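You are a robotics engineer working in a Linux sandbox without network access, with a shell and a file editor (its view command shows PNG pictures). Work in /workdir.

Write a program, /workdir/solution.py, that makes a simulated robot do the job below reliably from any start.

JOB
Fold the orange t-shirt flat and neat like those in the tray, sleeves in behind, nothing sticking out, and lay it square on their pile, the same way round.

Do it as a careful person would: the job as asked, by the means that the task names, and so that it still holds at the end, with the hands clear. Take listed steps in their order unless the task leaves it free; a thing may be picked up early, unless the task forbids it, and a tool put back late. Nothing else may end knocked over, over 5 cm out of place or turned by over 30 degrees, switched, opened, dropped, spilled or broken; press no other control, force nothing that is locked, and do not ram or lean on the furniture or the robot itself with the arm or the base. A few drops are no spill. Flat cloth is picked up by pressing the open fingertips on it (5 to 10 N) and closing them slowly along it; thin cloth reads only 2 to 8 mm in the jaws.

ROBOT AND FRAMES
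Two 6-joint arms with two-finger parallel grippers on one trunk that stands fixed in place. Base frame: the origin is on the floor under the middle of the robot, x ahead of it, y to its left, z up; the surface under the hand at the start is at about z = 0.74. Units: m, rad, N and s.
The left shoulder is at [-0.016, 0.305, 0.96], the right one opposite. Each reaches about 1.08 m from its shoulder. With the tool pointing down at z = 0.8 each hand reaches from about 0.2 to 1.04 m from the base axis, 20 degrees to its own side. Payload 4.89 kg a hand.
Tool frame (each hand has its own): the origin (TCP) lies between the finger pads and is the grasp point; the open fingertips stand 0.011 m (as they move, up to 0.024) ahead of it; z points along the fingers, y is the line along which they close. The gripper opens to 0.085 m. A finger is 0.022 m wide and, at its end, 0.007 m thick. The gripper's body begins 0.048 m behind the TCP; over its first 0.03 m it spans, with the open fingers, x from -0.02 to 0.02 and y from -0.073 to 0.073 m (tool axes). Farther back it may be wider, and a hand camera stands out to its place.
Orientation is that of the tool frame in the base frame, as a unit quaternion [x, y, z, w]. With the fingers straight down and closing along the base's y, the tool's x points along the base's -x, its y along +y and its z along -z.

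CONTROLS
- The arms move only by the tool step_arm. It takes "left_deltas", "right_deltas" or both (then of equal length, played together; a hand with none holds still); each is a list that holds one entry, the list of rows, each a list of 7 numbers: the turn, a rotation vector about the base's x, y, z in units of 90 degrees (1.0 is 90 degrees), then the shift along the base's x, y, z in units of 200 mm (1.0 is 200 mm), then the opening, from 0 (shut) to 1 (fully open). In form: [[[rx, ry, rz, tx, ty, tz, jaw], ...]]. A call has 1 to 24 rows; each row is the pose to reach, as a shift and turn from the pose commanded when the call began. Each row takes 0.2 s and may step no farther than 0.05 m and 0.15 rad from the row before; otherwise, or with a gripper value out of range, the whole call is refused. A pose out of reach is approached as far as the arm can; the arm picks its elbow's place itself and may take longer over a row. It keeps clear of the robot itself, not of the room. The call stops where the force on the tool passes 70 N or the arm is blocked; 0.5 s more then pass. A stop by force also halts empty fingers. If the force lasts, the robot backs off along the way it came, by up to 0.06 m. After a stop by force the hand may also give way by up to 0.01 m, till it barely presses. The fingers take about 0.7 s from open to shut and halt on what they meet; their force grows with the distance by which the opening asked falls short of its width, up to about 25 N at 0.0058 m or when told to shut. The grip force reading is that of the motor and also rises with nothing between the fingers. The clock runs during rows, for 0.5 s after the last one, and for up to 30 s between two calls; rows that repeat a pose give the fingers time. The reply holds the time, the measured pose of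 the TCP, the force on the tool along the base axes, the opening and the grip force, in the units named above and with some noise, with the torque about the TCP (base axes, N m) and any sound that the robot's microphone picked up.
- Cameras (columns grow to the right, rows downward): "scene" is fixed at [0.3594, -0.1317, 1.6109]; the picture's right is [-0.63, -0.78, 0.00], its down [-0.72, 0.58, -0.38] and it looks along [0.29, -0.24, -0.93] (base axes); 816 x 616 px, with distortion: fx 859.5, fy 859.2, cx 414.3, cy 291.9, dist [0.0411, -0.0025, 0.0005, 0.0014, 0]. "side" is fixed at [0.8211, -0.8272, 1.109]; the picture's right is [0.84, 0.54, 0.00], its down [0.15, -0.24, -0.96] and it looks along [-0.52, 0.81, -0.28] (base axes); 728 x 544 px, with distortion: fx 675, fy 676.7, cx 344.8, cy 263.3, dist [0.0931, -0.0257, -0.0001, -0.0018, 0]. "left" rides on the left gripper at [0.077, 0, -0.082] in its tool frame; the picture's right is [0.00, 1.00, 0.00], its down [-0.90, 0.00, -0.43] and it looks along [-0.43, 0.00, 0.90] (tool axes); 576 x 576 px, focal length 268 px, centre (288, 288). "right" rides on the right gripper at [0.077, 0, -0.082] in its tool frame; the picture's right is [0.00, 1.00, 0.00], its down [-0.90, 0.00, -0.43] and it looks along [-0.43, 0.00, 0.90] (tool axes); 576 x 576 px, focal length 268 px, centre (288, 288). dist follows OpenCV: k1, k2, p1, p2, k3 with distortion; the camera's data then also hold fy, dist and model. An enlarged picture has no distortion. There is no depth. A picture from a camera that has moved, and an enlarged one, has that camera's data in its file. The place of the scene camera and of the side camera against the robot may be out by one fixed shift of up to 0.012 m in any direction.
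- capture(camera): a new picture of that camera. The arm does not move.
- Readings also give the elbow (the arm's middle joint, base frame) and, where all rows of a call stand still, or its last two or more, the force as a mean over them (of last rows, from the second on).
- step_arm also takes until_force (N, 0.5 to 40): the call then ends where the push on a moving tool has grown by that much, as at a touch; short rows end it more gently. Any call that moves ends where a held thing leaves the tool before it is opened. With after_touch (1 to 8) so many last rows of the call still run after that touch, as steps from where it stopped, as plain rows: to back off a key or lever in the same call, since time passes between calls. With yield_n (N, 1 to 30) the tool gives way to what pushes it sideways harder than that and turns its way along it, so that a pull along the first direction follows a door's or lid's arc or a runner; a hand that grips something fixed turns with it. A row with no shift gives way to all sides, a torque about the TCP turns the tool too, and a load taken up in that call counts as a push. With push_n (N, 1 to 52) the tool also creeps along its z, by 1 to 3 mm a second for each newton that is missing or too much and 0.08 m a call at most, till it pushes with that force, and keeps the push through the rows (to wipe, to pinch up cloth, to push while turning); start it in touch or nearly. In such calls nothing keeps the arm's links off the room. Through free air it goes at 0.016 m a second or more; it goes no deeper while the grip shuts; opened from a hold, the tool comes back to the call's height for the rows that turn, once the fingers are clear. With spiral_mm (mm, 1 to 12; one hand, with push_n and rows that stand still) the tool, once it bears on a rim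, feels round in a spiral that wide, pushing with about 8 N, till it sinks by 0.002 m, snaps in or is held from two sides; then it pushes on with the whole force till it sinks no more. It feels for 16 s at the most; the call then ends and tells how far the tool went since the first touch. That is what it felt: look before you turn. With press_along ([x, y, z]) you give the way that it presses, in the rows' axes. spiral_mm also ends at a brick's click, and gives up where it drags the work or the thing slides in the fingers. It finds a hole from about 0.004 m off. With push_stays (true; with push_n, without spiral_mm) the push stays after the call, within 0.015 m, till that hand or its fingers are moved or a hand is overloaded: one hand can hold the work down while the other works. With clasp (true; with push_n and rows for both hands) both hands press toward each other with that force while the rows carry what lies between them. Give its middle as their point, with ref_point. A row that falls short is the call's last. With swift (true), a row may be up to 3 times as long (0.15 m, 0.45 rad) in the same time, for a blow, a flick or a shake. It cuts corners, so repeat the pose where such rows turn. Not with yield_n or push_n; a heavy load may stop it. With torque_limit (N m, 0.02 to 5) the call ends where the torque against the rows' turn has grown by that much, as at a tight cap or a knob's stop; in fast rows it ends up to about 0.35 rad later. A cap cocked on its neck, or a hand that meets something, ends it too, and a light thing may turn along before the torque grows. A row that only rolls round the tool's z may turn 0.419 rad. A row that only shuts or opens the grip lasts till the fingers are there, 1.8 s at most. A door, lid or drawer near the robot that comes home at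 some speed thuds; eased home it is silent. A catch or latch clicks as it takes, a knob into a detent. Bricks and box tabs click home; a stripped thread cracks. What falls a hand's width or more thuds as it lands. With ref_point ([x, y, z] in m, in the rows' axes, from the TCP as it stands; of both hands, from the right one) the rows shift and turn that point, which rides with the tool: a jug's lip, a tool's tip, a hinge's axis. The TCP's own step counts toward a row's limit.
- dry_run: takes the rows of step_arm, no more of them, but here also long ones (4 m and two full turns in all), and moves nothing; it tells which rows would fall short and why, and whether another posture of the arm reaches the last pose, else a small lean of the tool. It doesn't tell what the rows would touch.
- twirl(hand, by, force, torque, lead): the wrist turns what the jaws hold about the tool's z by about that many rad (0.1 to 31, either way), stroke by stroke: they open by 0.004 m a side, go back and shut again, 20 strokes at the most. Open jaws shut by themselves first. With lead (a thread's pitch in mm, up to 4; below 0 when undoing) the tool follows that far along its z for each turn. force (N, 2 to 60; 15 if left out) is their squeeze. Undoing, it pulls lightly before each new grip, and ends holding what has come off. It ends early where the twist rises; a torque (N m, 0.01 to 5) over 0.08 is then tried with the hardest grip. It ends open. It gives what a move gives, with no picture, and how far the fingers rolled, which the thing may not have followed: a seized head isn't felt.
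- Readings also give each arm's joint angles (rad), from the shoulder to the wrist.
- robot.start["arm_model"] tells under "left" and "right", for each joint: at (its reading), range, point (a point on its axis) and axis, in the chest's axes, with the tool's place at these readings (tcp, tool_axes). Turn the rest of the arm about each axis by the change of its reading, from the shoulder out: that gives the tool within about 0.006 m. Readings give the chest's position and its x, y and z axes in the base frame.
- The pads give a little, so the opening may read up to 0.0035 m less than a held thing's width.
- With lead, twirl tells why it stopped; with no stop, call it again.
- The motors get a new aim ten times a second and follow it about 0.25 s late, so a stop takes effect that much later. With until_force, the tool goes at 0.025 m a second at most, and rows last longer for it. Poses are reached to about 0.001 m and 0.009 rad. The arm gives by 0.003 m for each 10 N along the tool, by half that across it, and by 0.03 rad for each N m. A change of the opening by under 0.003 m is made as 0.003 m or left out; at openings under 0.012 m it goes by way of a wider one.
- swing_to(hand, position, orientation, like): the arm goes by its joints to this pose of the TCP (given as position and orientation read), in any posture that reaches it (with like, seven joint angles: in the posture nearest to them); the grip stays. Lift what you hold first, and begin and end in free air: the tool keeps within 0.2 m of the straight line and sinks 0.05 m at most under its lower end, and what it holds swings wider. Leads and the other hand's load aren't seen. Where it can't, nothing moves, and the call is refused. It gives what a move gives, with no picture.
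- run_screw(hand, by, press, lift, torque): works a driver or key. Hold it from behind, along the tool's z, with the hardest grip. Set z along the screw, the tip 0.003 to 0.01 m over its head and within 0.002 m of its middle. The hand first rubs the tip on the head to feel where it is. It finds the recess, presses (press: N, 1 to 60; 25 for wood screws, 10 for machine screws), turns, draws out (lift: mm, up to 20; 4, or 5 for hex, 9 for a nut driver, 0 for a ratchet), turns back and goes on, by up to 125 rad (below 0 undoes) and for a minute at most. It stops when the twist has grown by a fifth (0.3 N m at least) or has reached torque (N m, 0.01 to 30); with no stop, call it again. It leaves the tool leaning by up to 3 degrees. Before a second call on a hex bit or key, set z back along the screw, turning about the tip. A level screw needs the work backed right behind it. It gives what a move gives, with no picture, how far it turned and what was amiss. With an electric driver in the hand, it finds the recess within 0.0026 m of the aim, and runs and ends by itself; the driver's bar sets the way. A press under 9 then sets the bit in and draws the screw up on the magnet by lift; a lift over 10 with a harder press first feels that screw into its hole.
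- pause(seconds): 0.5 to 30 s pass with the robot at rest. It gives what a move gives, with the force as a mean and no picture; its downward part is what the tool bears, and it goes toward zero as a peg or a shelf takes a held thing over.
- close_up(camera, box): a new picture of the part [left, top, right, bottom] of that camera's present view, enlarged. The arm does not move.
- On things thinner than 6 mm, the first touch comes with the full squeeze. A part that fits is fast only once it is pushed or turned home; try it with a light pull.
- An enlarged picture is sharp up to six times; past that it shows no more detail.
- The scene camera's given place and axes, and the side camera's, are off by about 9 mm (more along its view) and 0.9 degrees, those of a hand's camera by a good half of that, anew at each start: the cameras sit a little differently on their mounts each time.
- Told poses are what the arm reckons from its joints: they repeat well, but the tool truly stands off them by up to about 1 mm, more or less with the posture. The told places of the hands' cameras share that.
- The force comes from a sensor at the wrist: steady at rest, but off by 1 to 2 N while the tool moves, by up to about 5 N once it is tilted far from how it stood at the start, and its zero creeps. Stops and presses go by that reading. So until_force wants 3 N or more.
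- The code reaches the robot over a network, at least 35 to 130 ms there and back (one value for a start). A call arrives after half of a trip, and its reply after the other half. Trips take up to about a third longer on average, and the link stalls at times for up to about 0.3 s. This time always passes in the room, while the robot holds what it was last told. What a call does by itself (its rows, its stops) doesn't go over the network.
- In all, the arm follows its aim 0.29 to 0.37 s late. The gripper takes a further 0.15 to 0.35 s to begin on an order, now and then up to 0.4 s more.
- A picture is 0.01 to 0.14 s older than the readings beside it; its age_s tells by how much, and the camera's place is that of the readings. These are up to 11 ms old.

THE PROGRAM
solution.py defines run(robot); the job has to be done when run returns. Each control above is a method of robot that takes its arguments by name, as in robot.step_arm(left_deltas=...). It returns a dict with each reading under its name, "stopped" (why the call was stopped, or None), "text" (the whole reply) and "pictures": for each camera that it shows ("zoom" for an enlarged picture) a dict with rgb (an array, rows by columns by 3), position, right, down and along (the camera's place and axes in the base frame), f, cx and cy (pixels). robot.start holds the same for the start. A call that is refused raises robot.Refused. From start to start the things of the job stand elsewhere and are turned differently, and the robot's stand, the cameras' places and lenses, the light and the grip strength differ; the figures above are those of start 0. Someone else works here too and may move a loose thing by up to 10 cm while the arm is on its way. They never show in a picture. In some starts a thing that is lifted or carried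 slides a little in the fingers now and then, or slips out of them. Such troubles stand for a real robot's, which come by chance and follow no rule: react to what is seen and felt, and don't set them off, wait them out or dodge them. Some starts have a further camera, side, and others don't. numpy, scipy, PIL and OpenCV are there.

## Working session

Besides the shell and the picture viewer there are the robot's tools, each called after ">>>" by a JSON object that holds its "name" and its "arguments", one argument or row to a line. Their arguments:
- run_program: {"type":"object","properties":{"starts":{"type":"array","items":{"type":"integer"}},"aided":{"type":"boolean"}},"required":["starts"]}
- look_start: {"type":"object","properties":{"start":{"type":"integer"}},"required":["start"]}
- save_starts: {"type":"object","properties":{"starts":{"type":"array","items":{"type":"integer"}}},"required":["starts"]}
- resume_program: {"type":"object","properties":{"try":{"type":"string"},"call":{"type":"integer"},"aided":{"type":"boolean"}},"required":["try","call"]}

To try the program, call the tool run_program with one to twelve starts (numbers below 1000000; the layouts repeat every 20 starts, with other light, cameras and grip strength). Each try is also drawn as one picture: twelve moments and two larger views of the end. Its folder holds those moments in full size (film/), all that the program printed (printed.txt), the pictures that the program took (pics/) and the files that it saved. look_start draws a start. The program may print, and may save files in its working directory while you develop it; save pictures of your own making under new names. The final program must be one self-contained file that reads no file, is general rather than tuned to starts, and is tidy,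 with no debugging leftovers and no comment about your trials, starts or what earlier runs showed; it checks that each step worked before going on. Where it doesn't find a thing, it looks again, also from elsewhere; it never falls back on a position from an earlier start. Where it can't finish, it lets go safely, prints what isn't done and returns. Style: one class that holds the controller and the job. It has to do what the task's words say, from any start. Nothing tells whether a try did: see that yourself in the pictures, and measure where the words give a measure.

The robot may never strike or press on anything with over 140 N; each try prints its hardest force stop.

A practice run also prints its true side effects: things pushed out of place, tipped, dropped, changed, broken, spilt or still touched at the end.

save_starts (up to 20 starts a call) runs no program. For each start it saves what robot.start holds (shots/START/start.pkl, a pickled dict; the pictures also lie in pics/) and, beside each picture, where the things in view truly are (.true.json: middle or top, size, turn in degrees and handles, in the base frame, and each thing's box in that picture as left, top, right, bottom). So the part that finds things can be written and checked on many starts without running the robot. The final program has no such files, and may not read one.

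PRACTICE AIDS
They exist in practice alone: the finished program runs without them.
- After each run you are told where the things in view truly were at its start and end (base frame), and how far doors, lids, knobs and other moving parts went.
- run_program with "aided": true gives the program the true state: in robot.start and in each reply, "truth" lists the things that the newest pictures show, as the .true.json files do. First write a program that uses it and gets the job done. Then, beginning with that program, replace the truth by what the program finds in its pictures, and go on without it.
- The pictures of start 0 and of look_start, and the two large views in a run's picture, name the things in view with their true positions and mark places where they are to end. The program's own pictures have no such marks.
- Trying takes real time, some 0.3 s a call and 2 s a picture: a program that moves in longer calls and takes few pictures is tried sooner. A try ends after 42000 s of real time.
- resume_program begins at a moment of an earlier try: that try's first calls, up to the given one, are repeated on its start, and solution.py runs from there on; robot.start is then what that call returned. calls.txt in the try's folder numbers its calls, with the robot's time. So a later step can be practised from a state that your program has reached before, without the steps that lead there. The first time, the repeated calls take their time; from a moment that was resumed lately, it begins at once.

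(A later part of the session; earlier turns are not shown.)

View /workdir/view/j042.png

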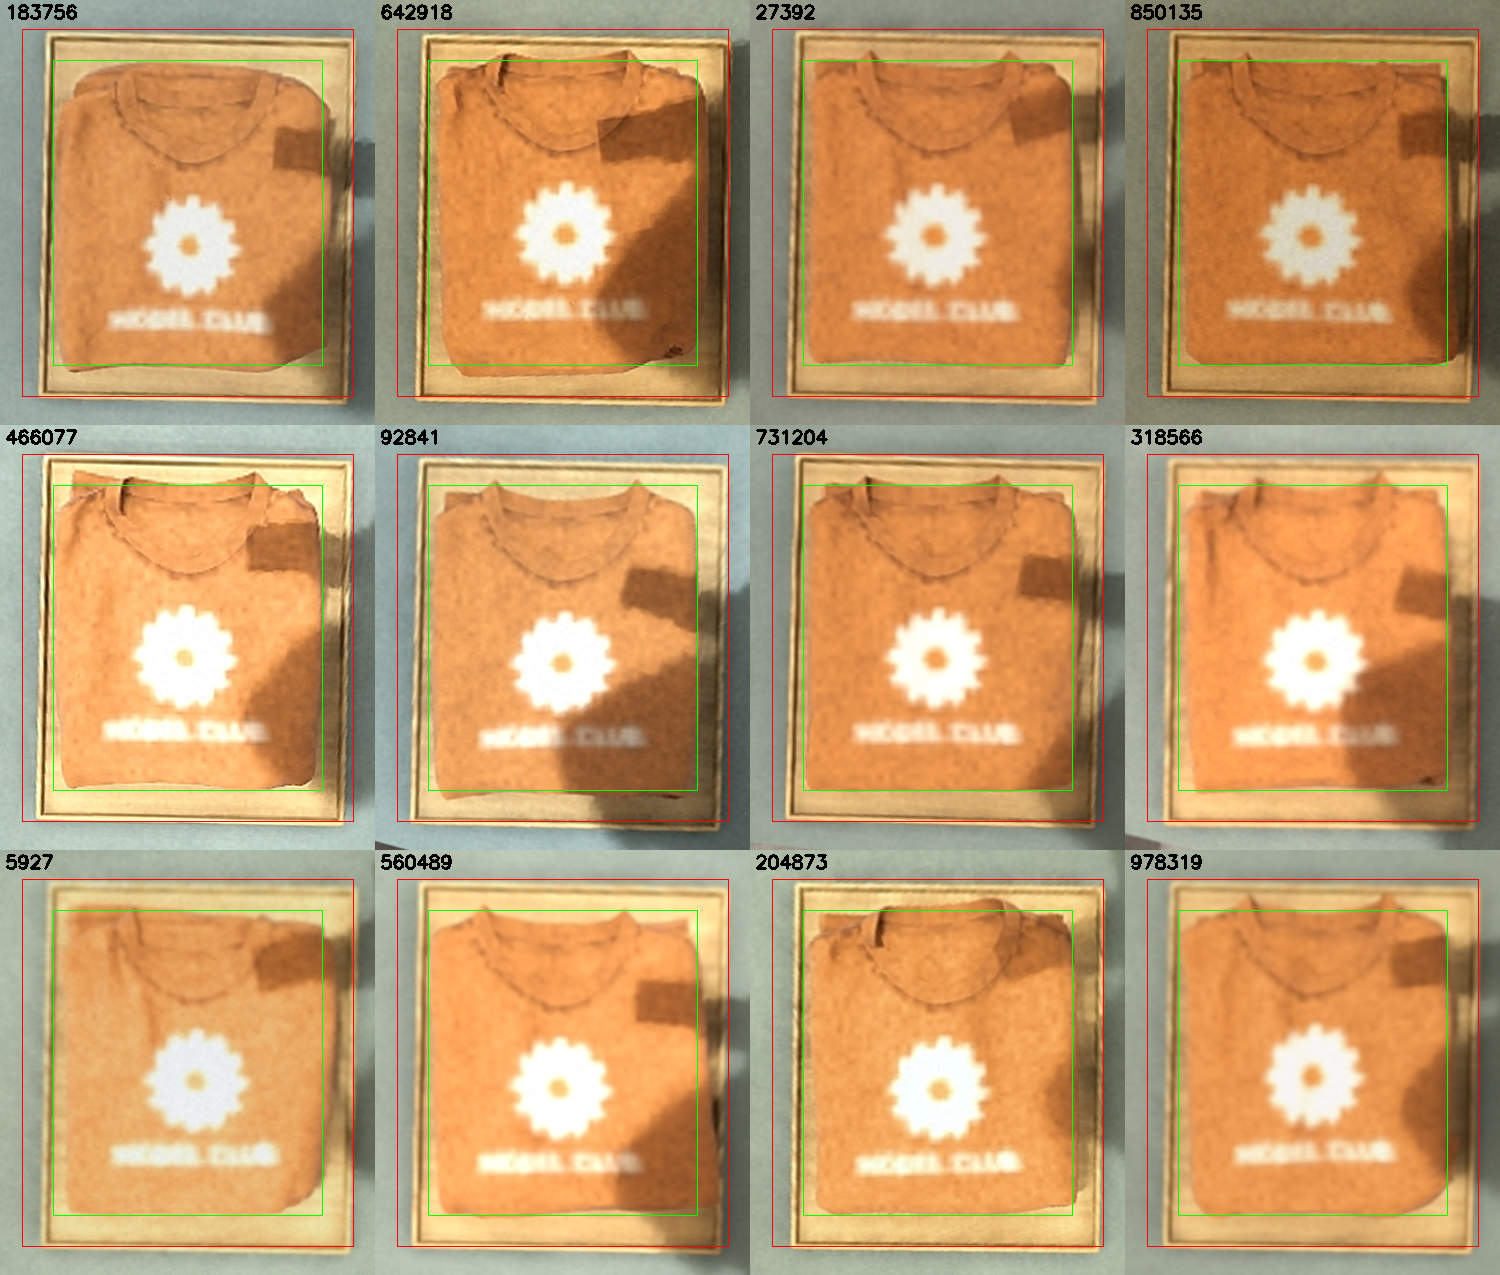

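View /workdir/view/s042.png

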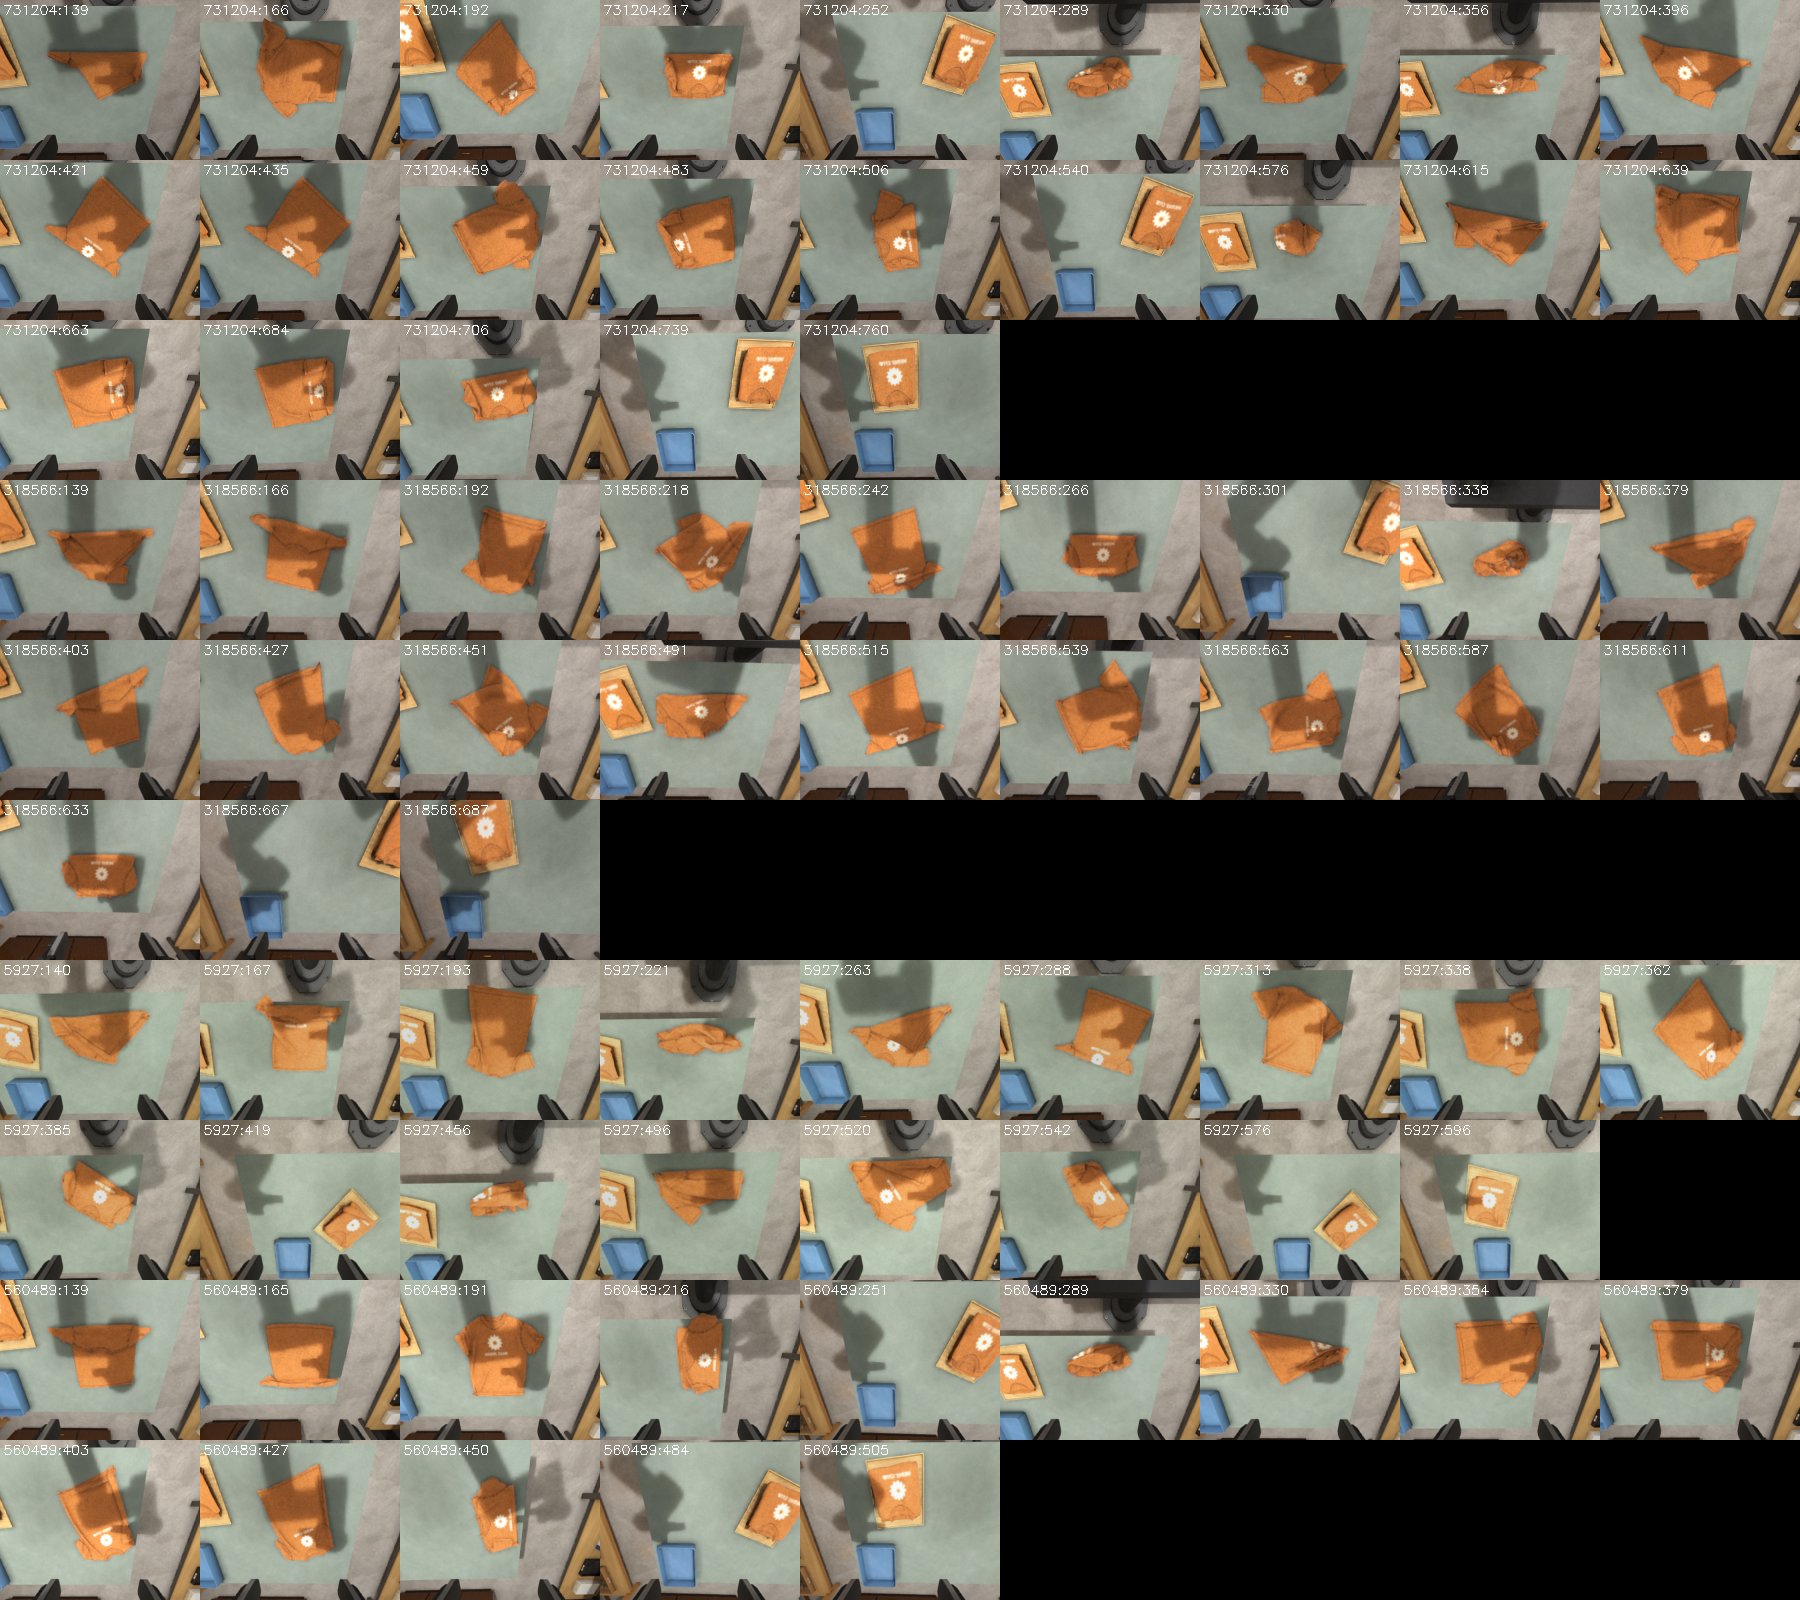

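View /workdir/view/r042.png

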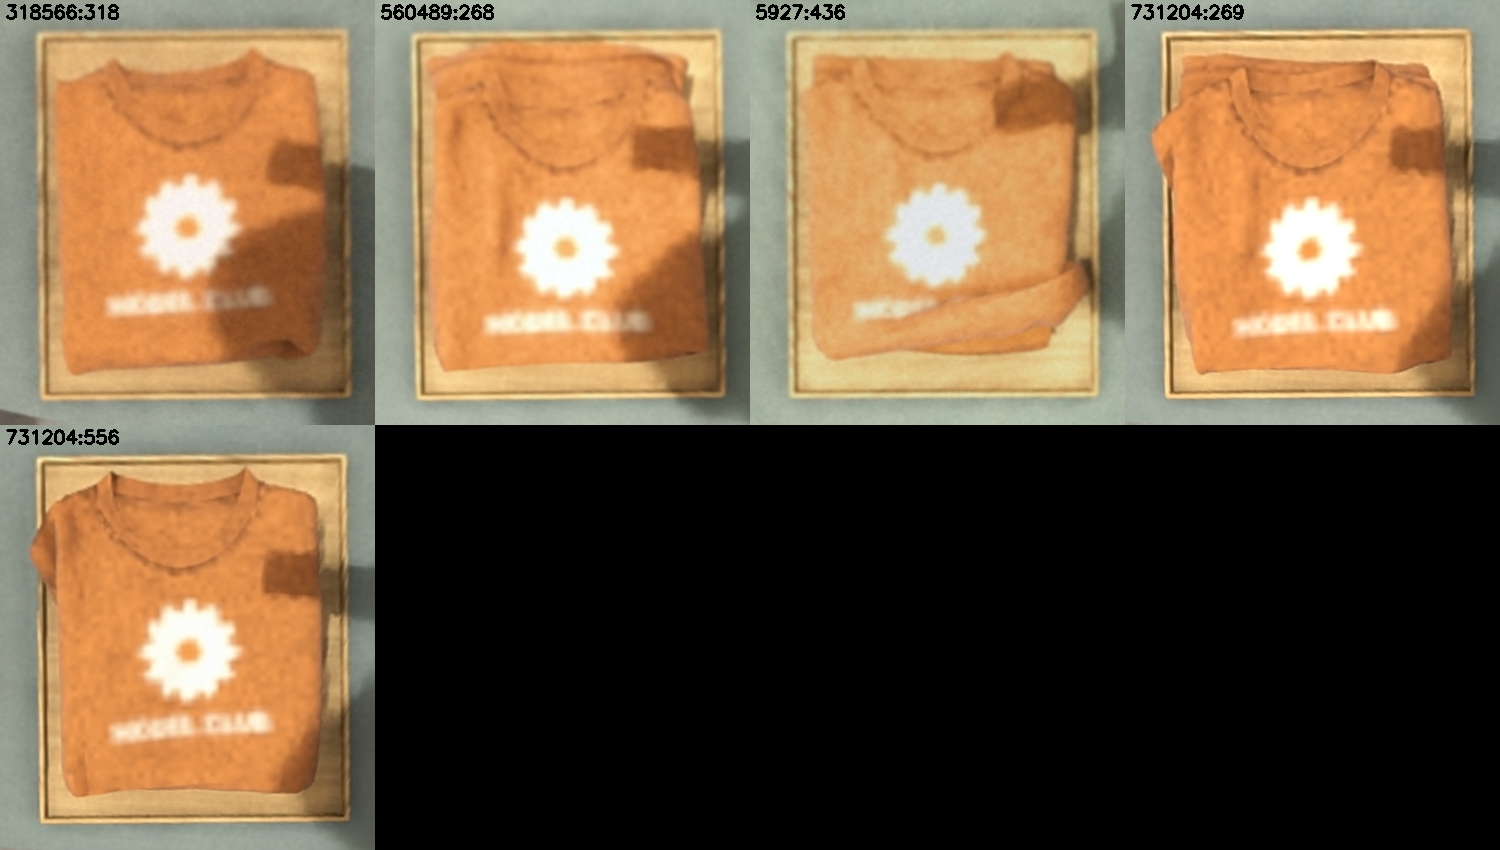

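View /workdir/runs/042_start92841/film.png

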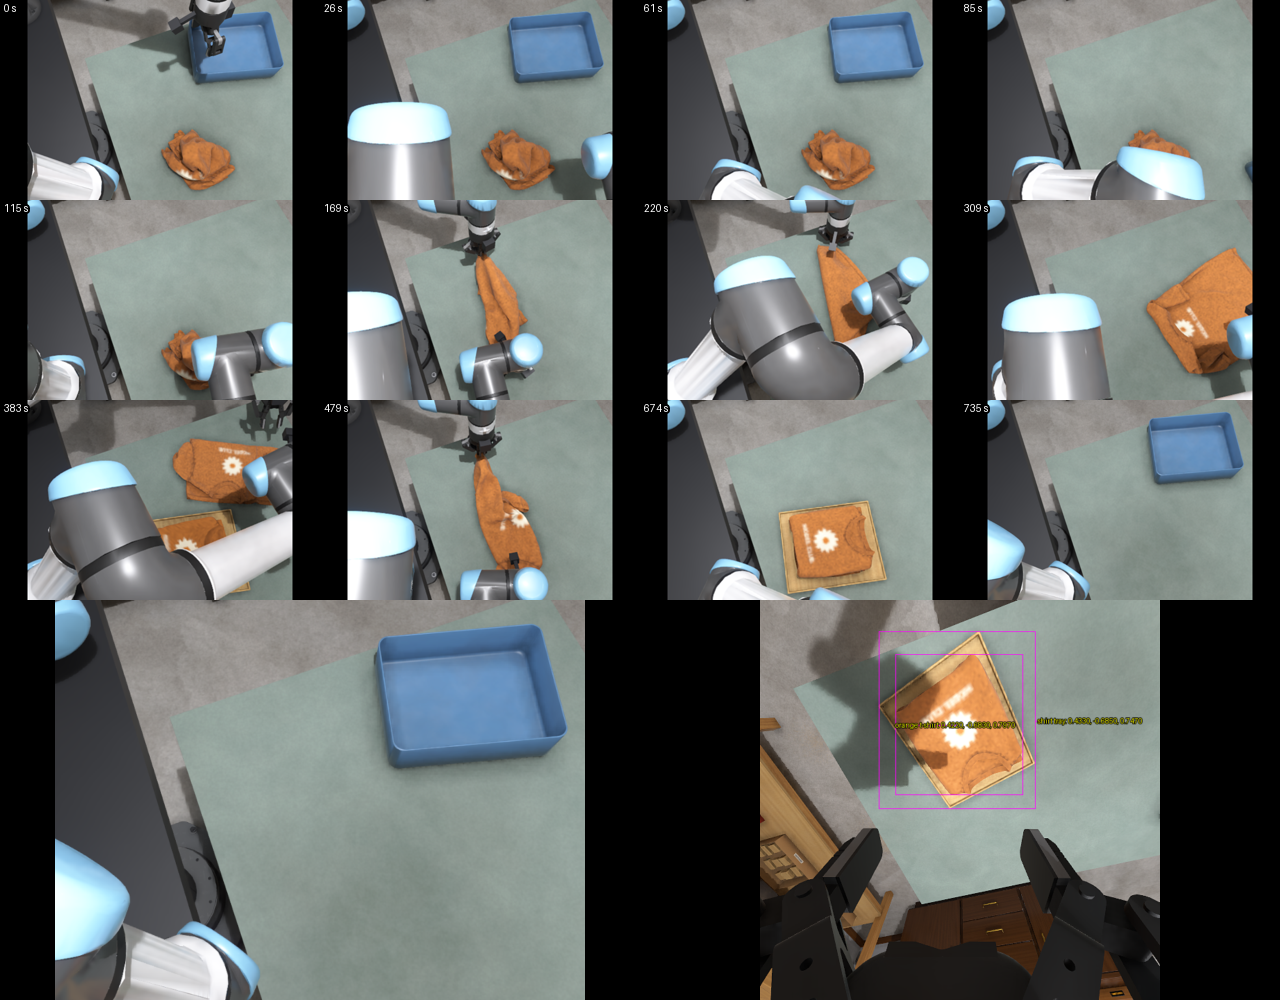

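```bash
cd /workdir && cmp solution.py runs/042_start978319/solution.py && echo same-as-tested; grep -n -E "^import|^from|^class|^def run|print\(" solution.py; grep -c -i -E "truth|pickle|[^_a-z]open\(|imread|imwrite|TODO|debug" solution.py
```

```text
same-as-tested
5:from two corners and laid out again until it lies flat and face up, then hung by its waist and laid
10:import itertools
12:import cv2
13:import numpy as np
14:from scipy.optimize import least_squares
15:from scipy.spatial.transform import Rotation
211:class ShirtFolder:
1403:                print("Trying again:", trouble)
1414:            print("Not done: the shirt does not lie neatly folded on the pile.")
1418:                print("Not done: %s." % failure)
1421:def run(robot):
0
```

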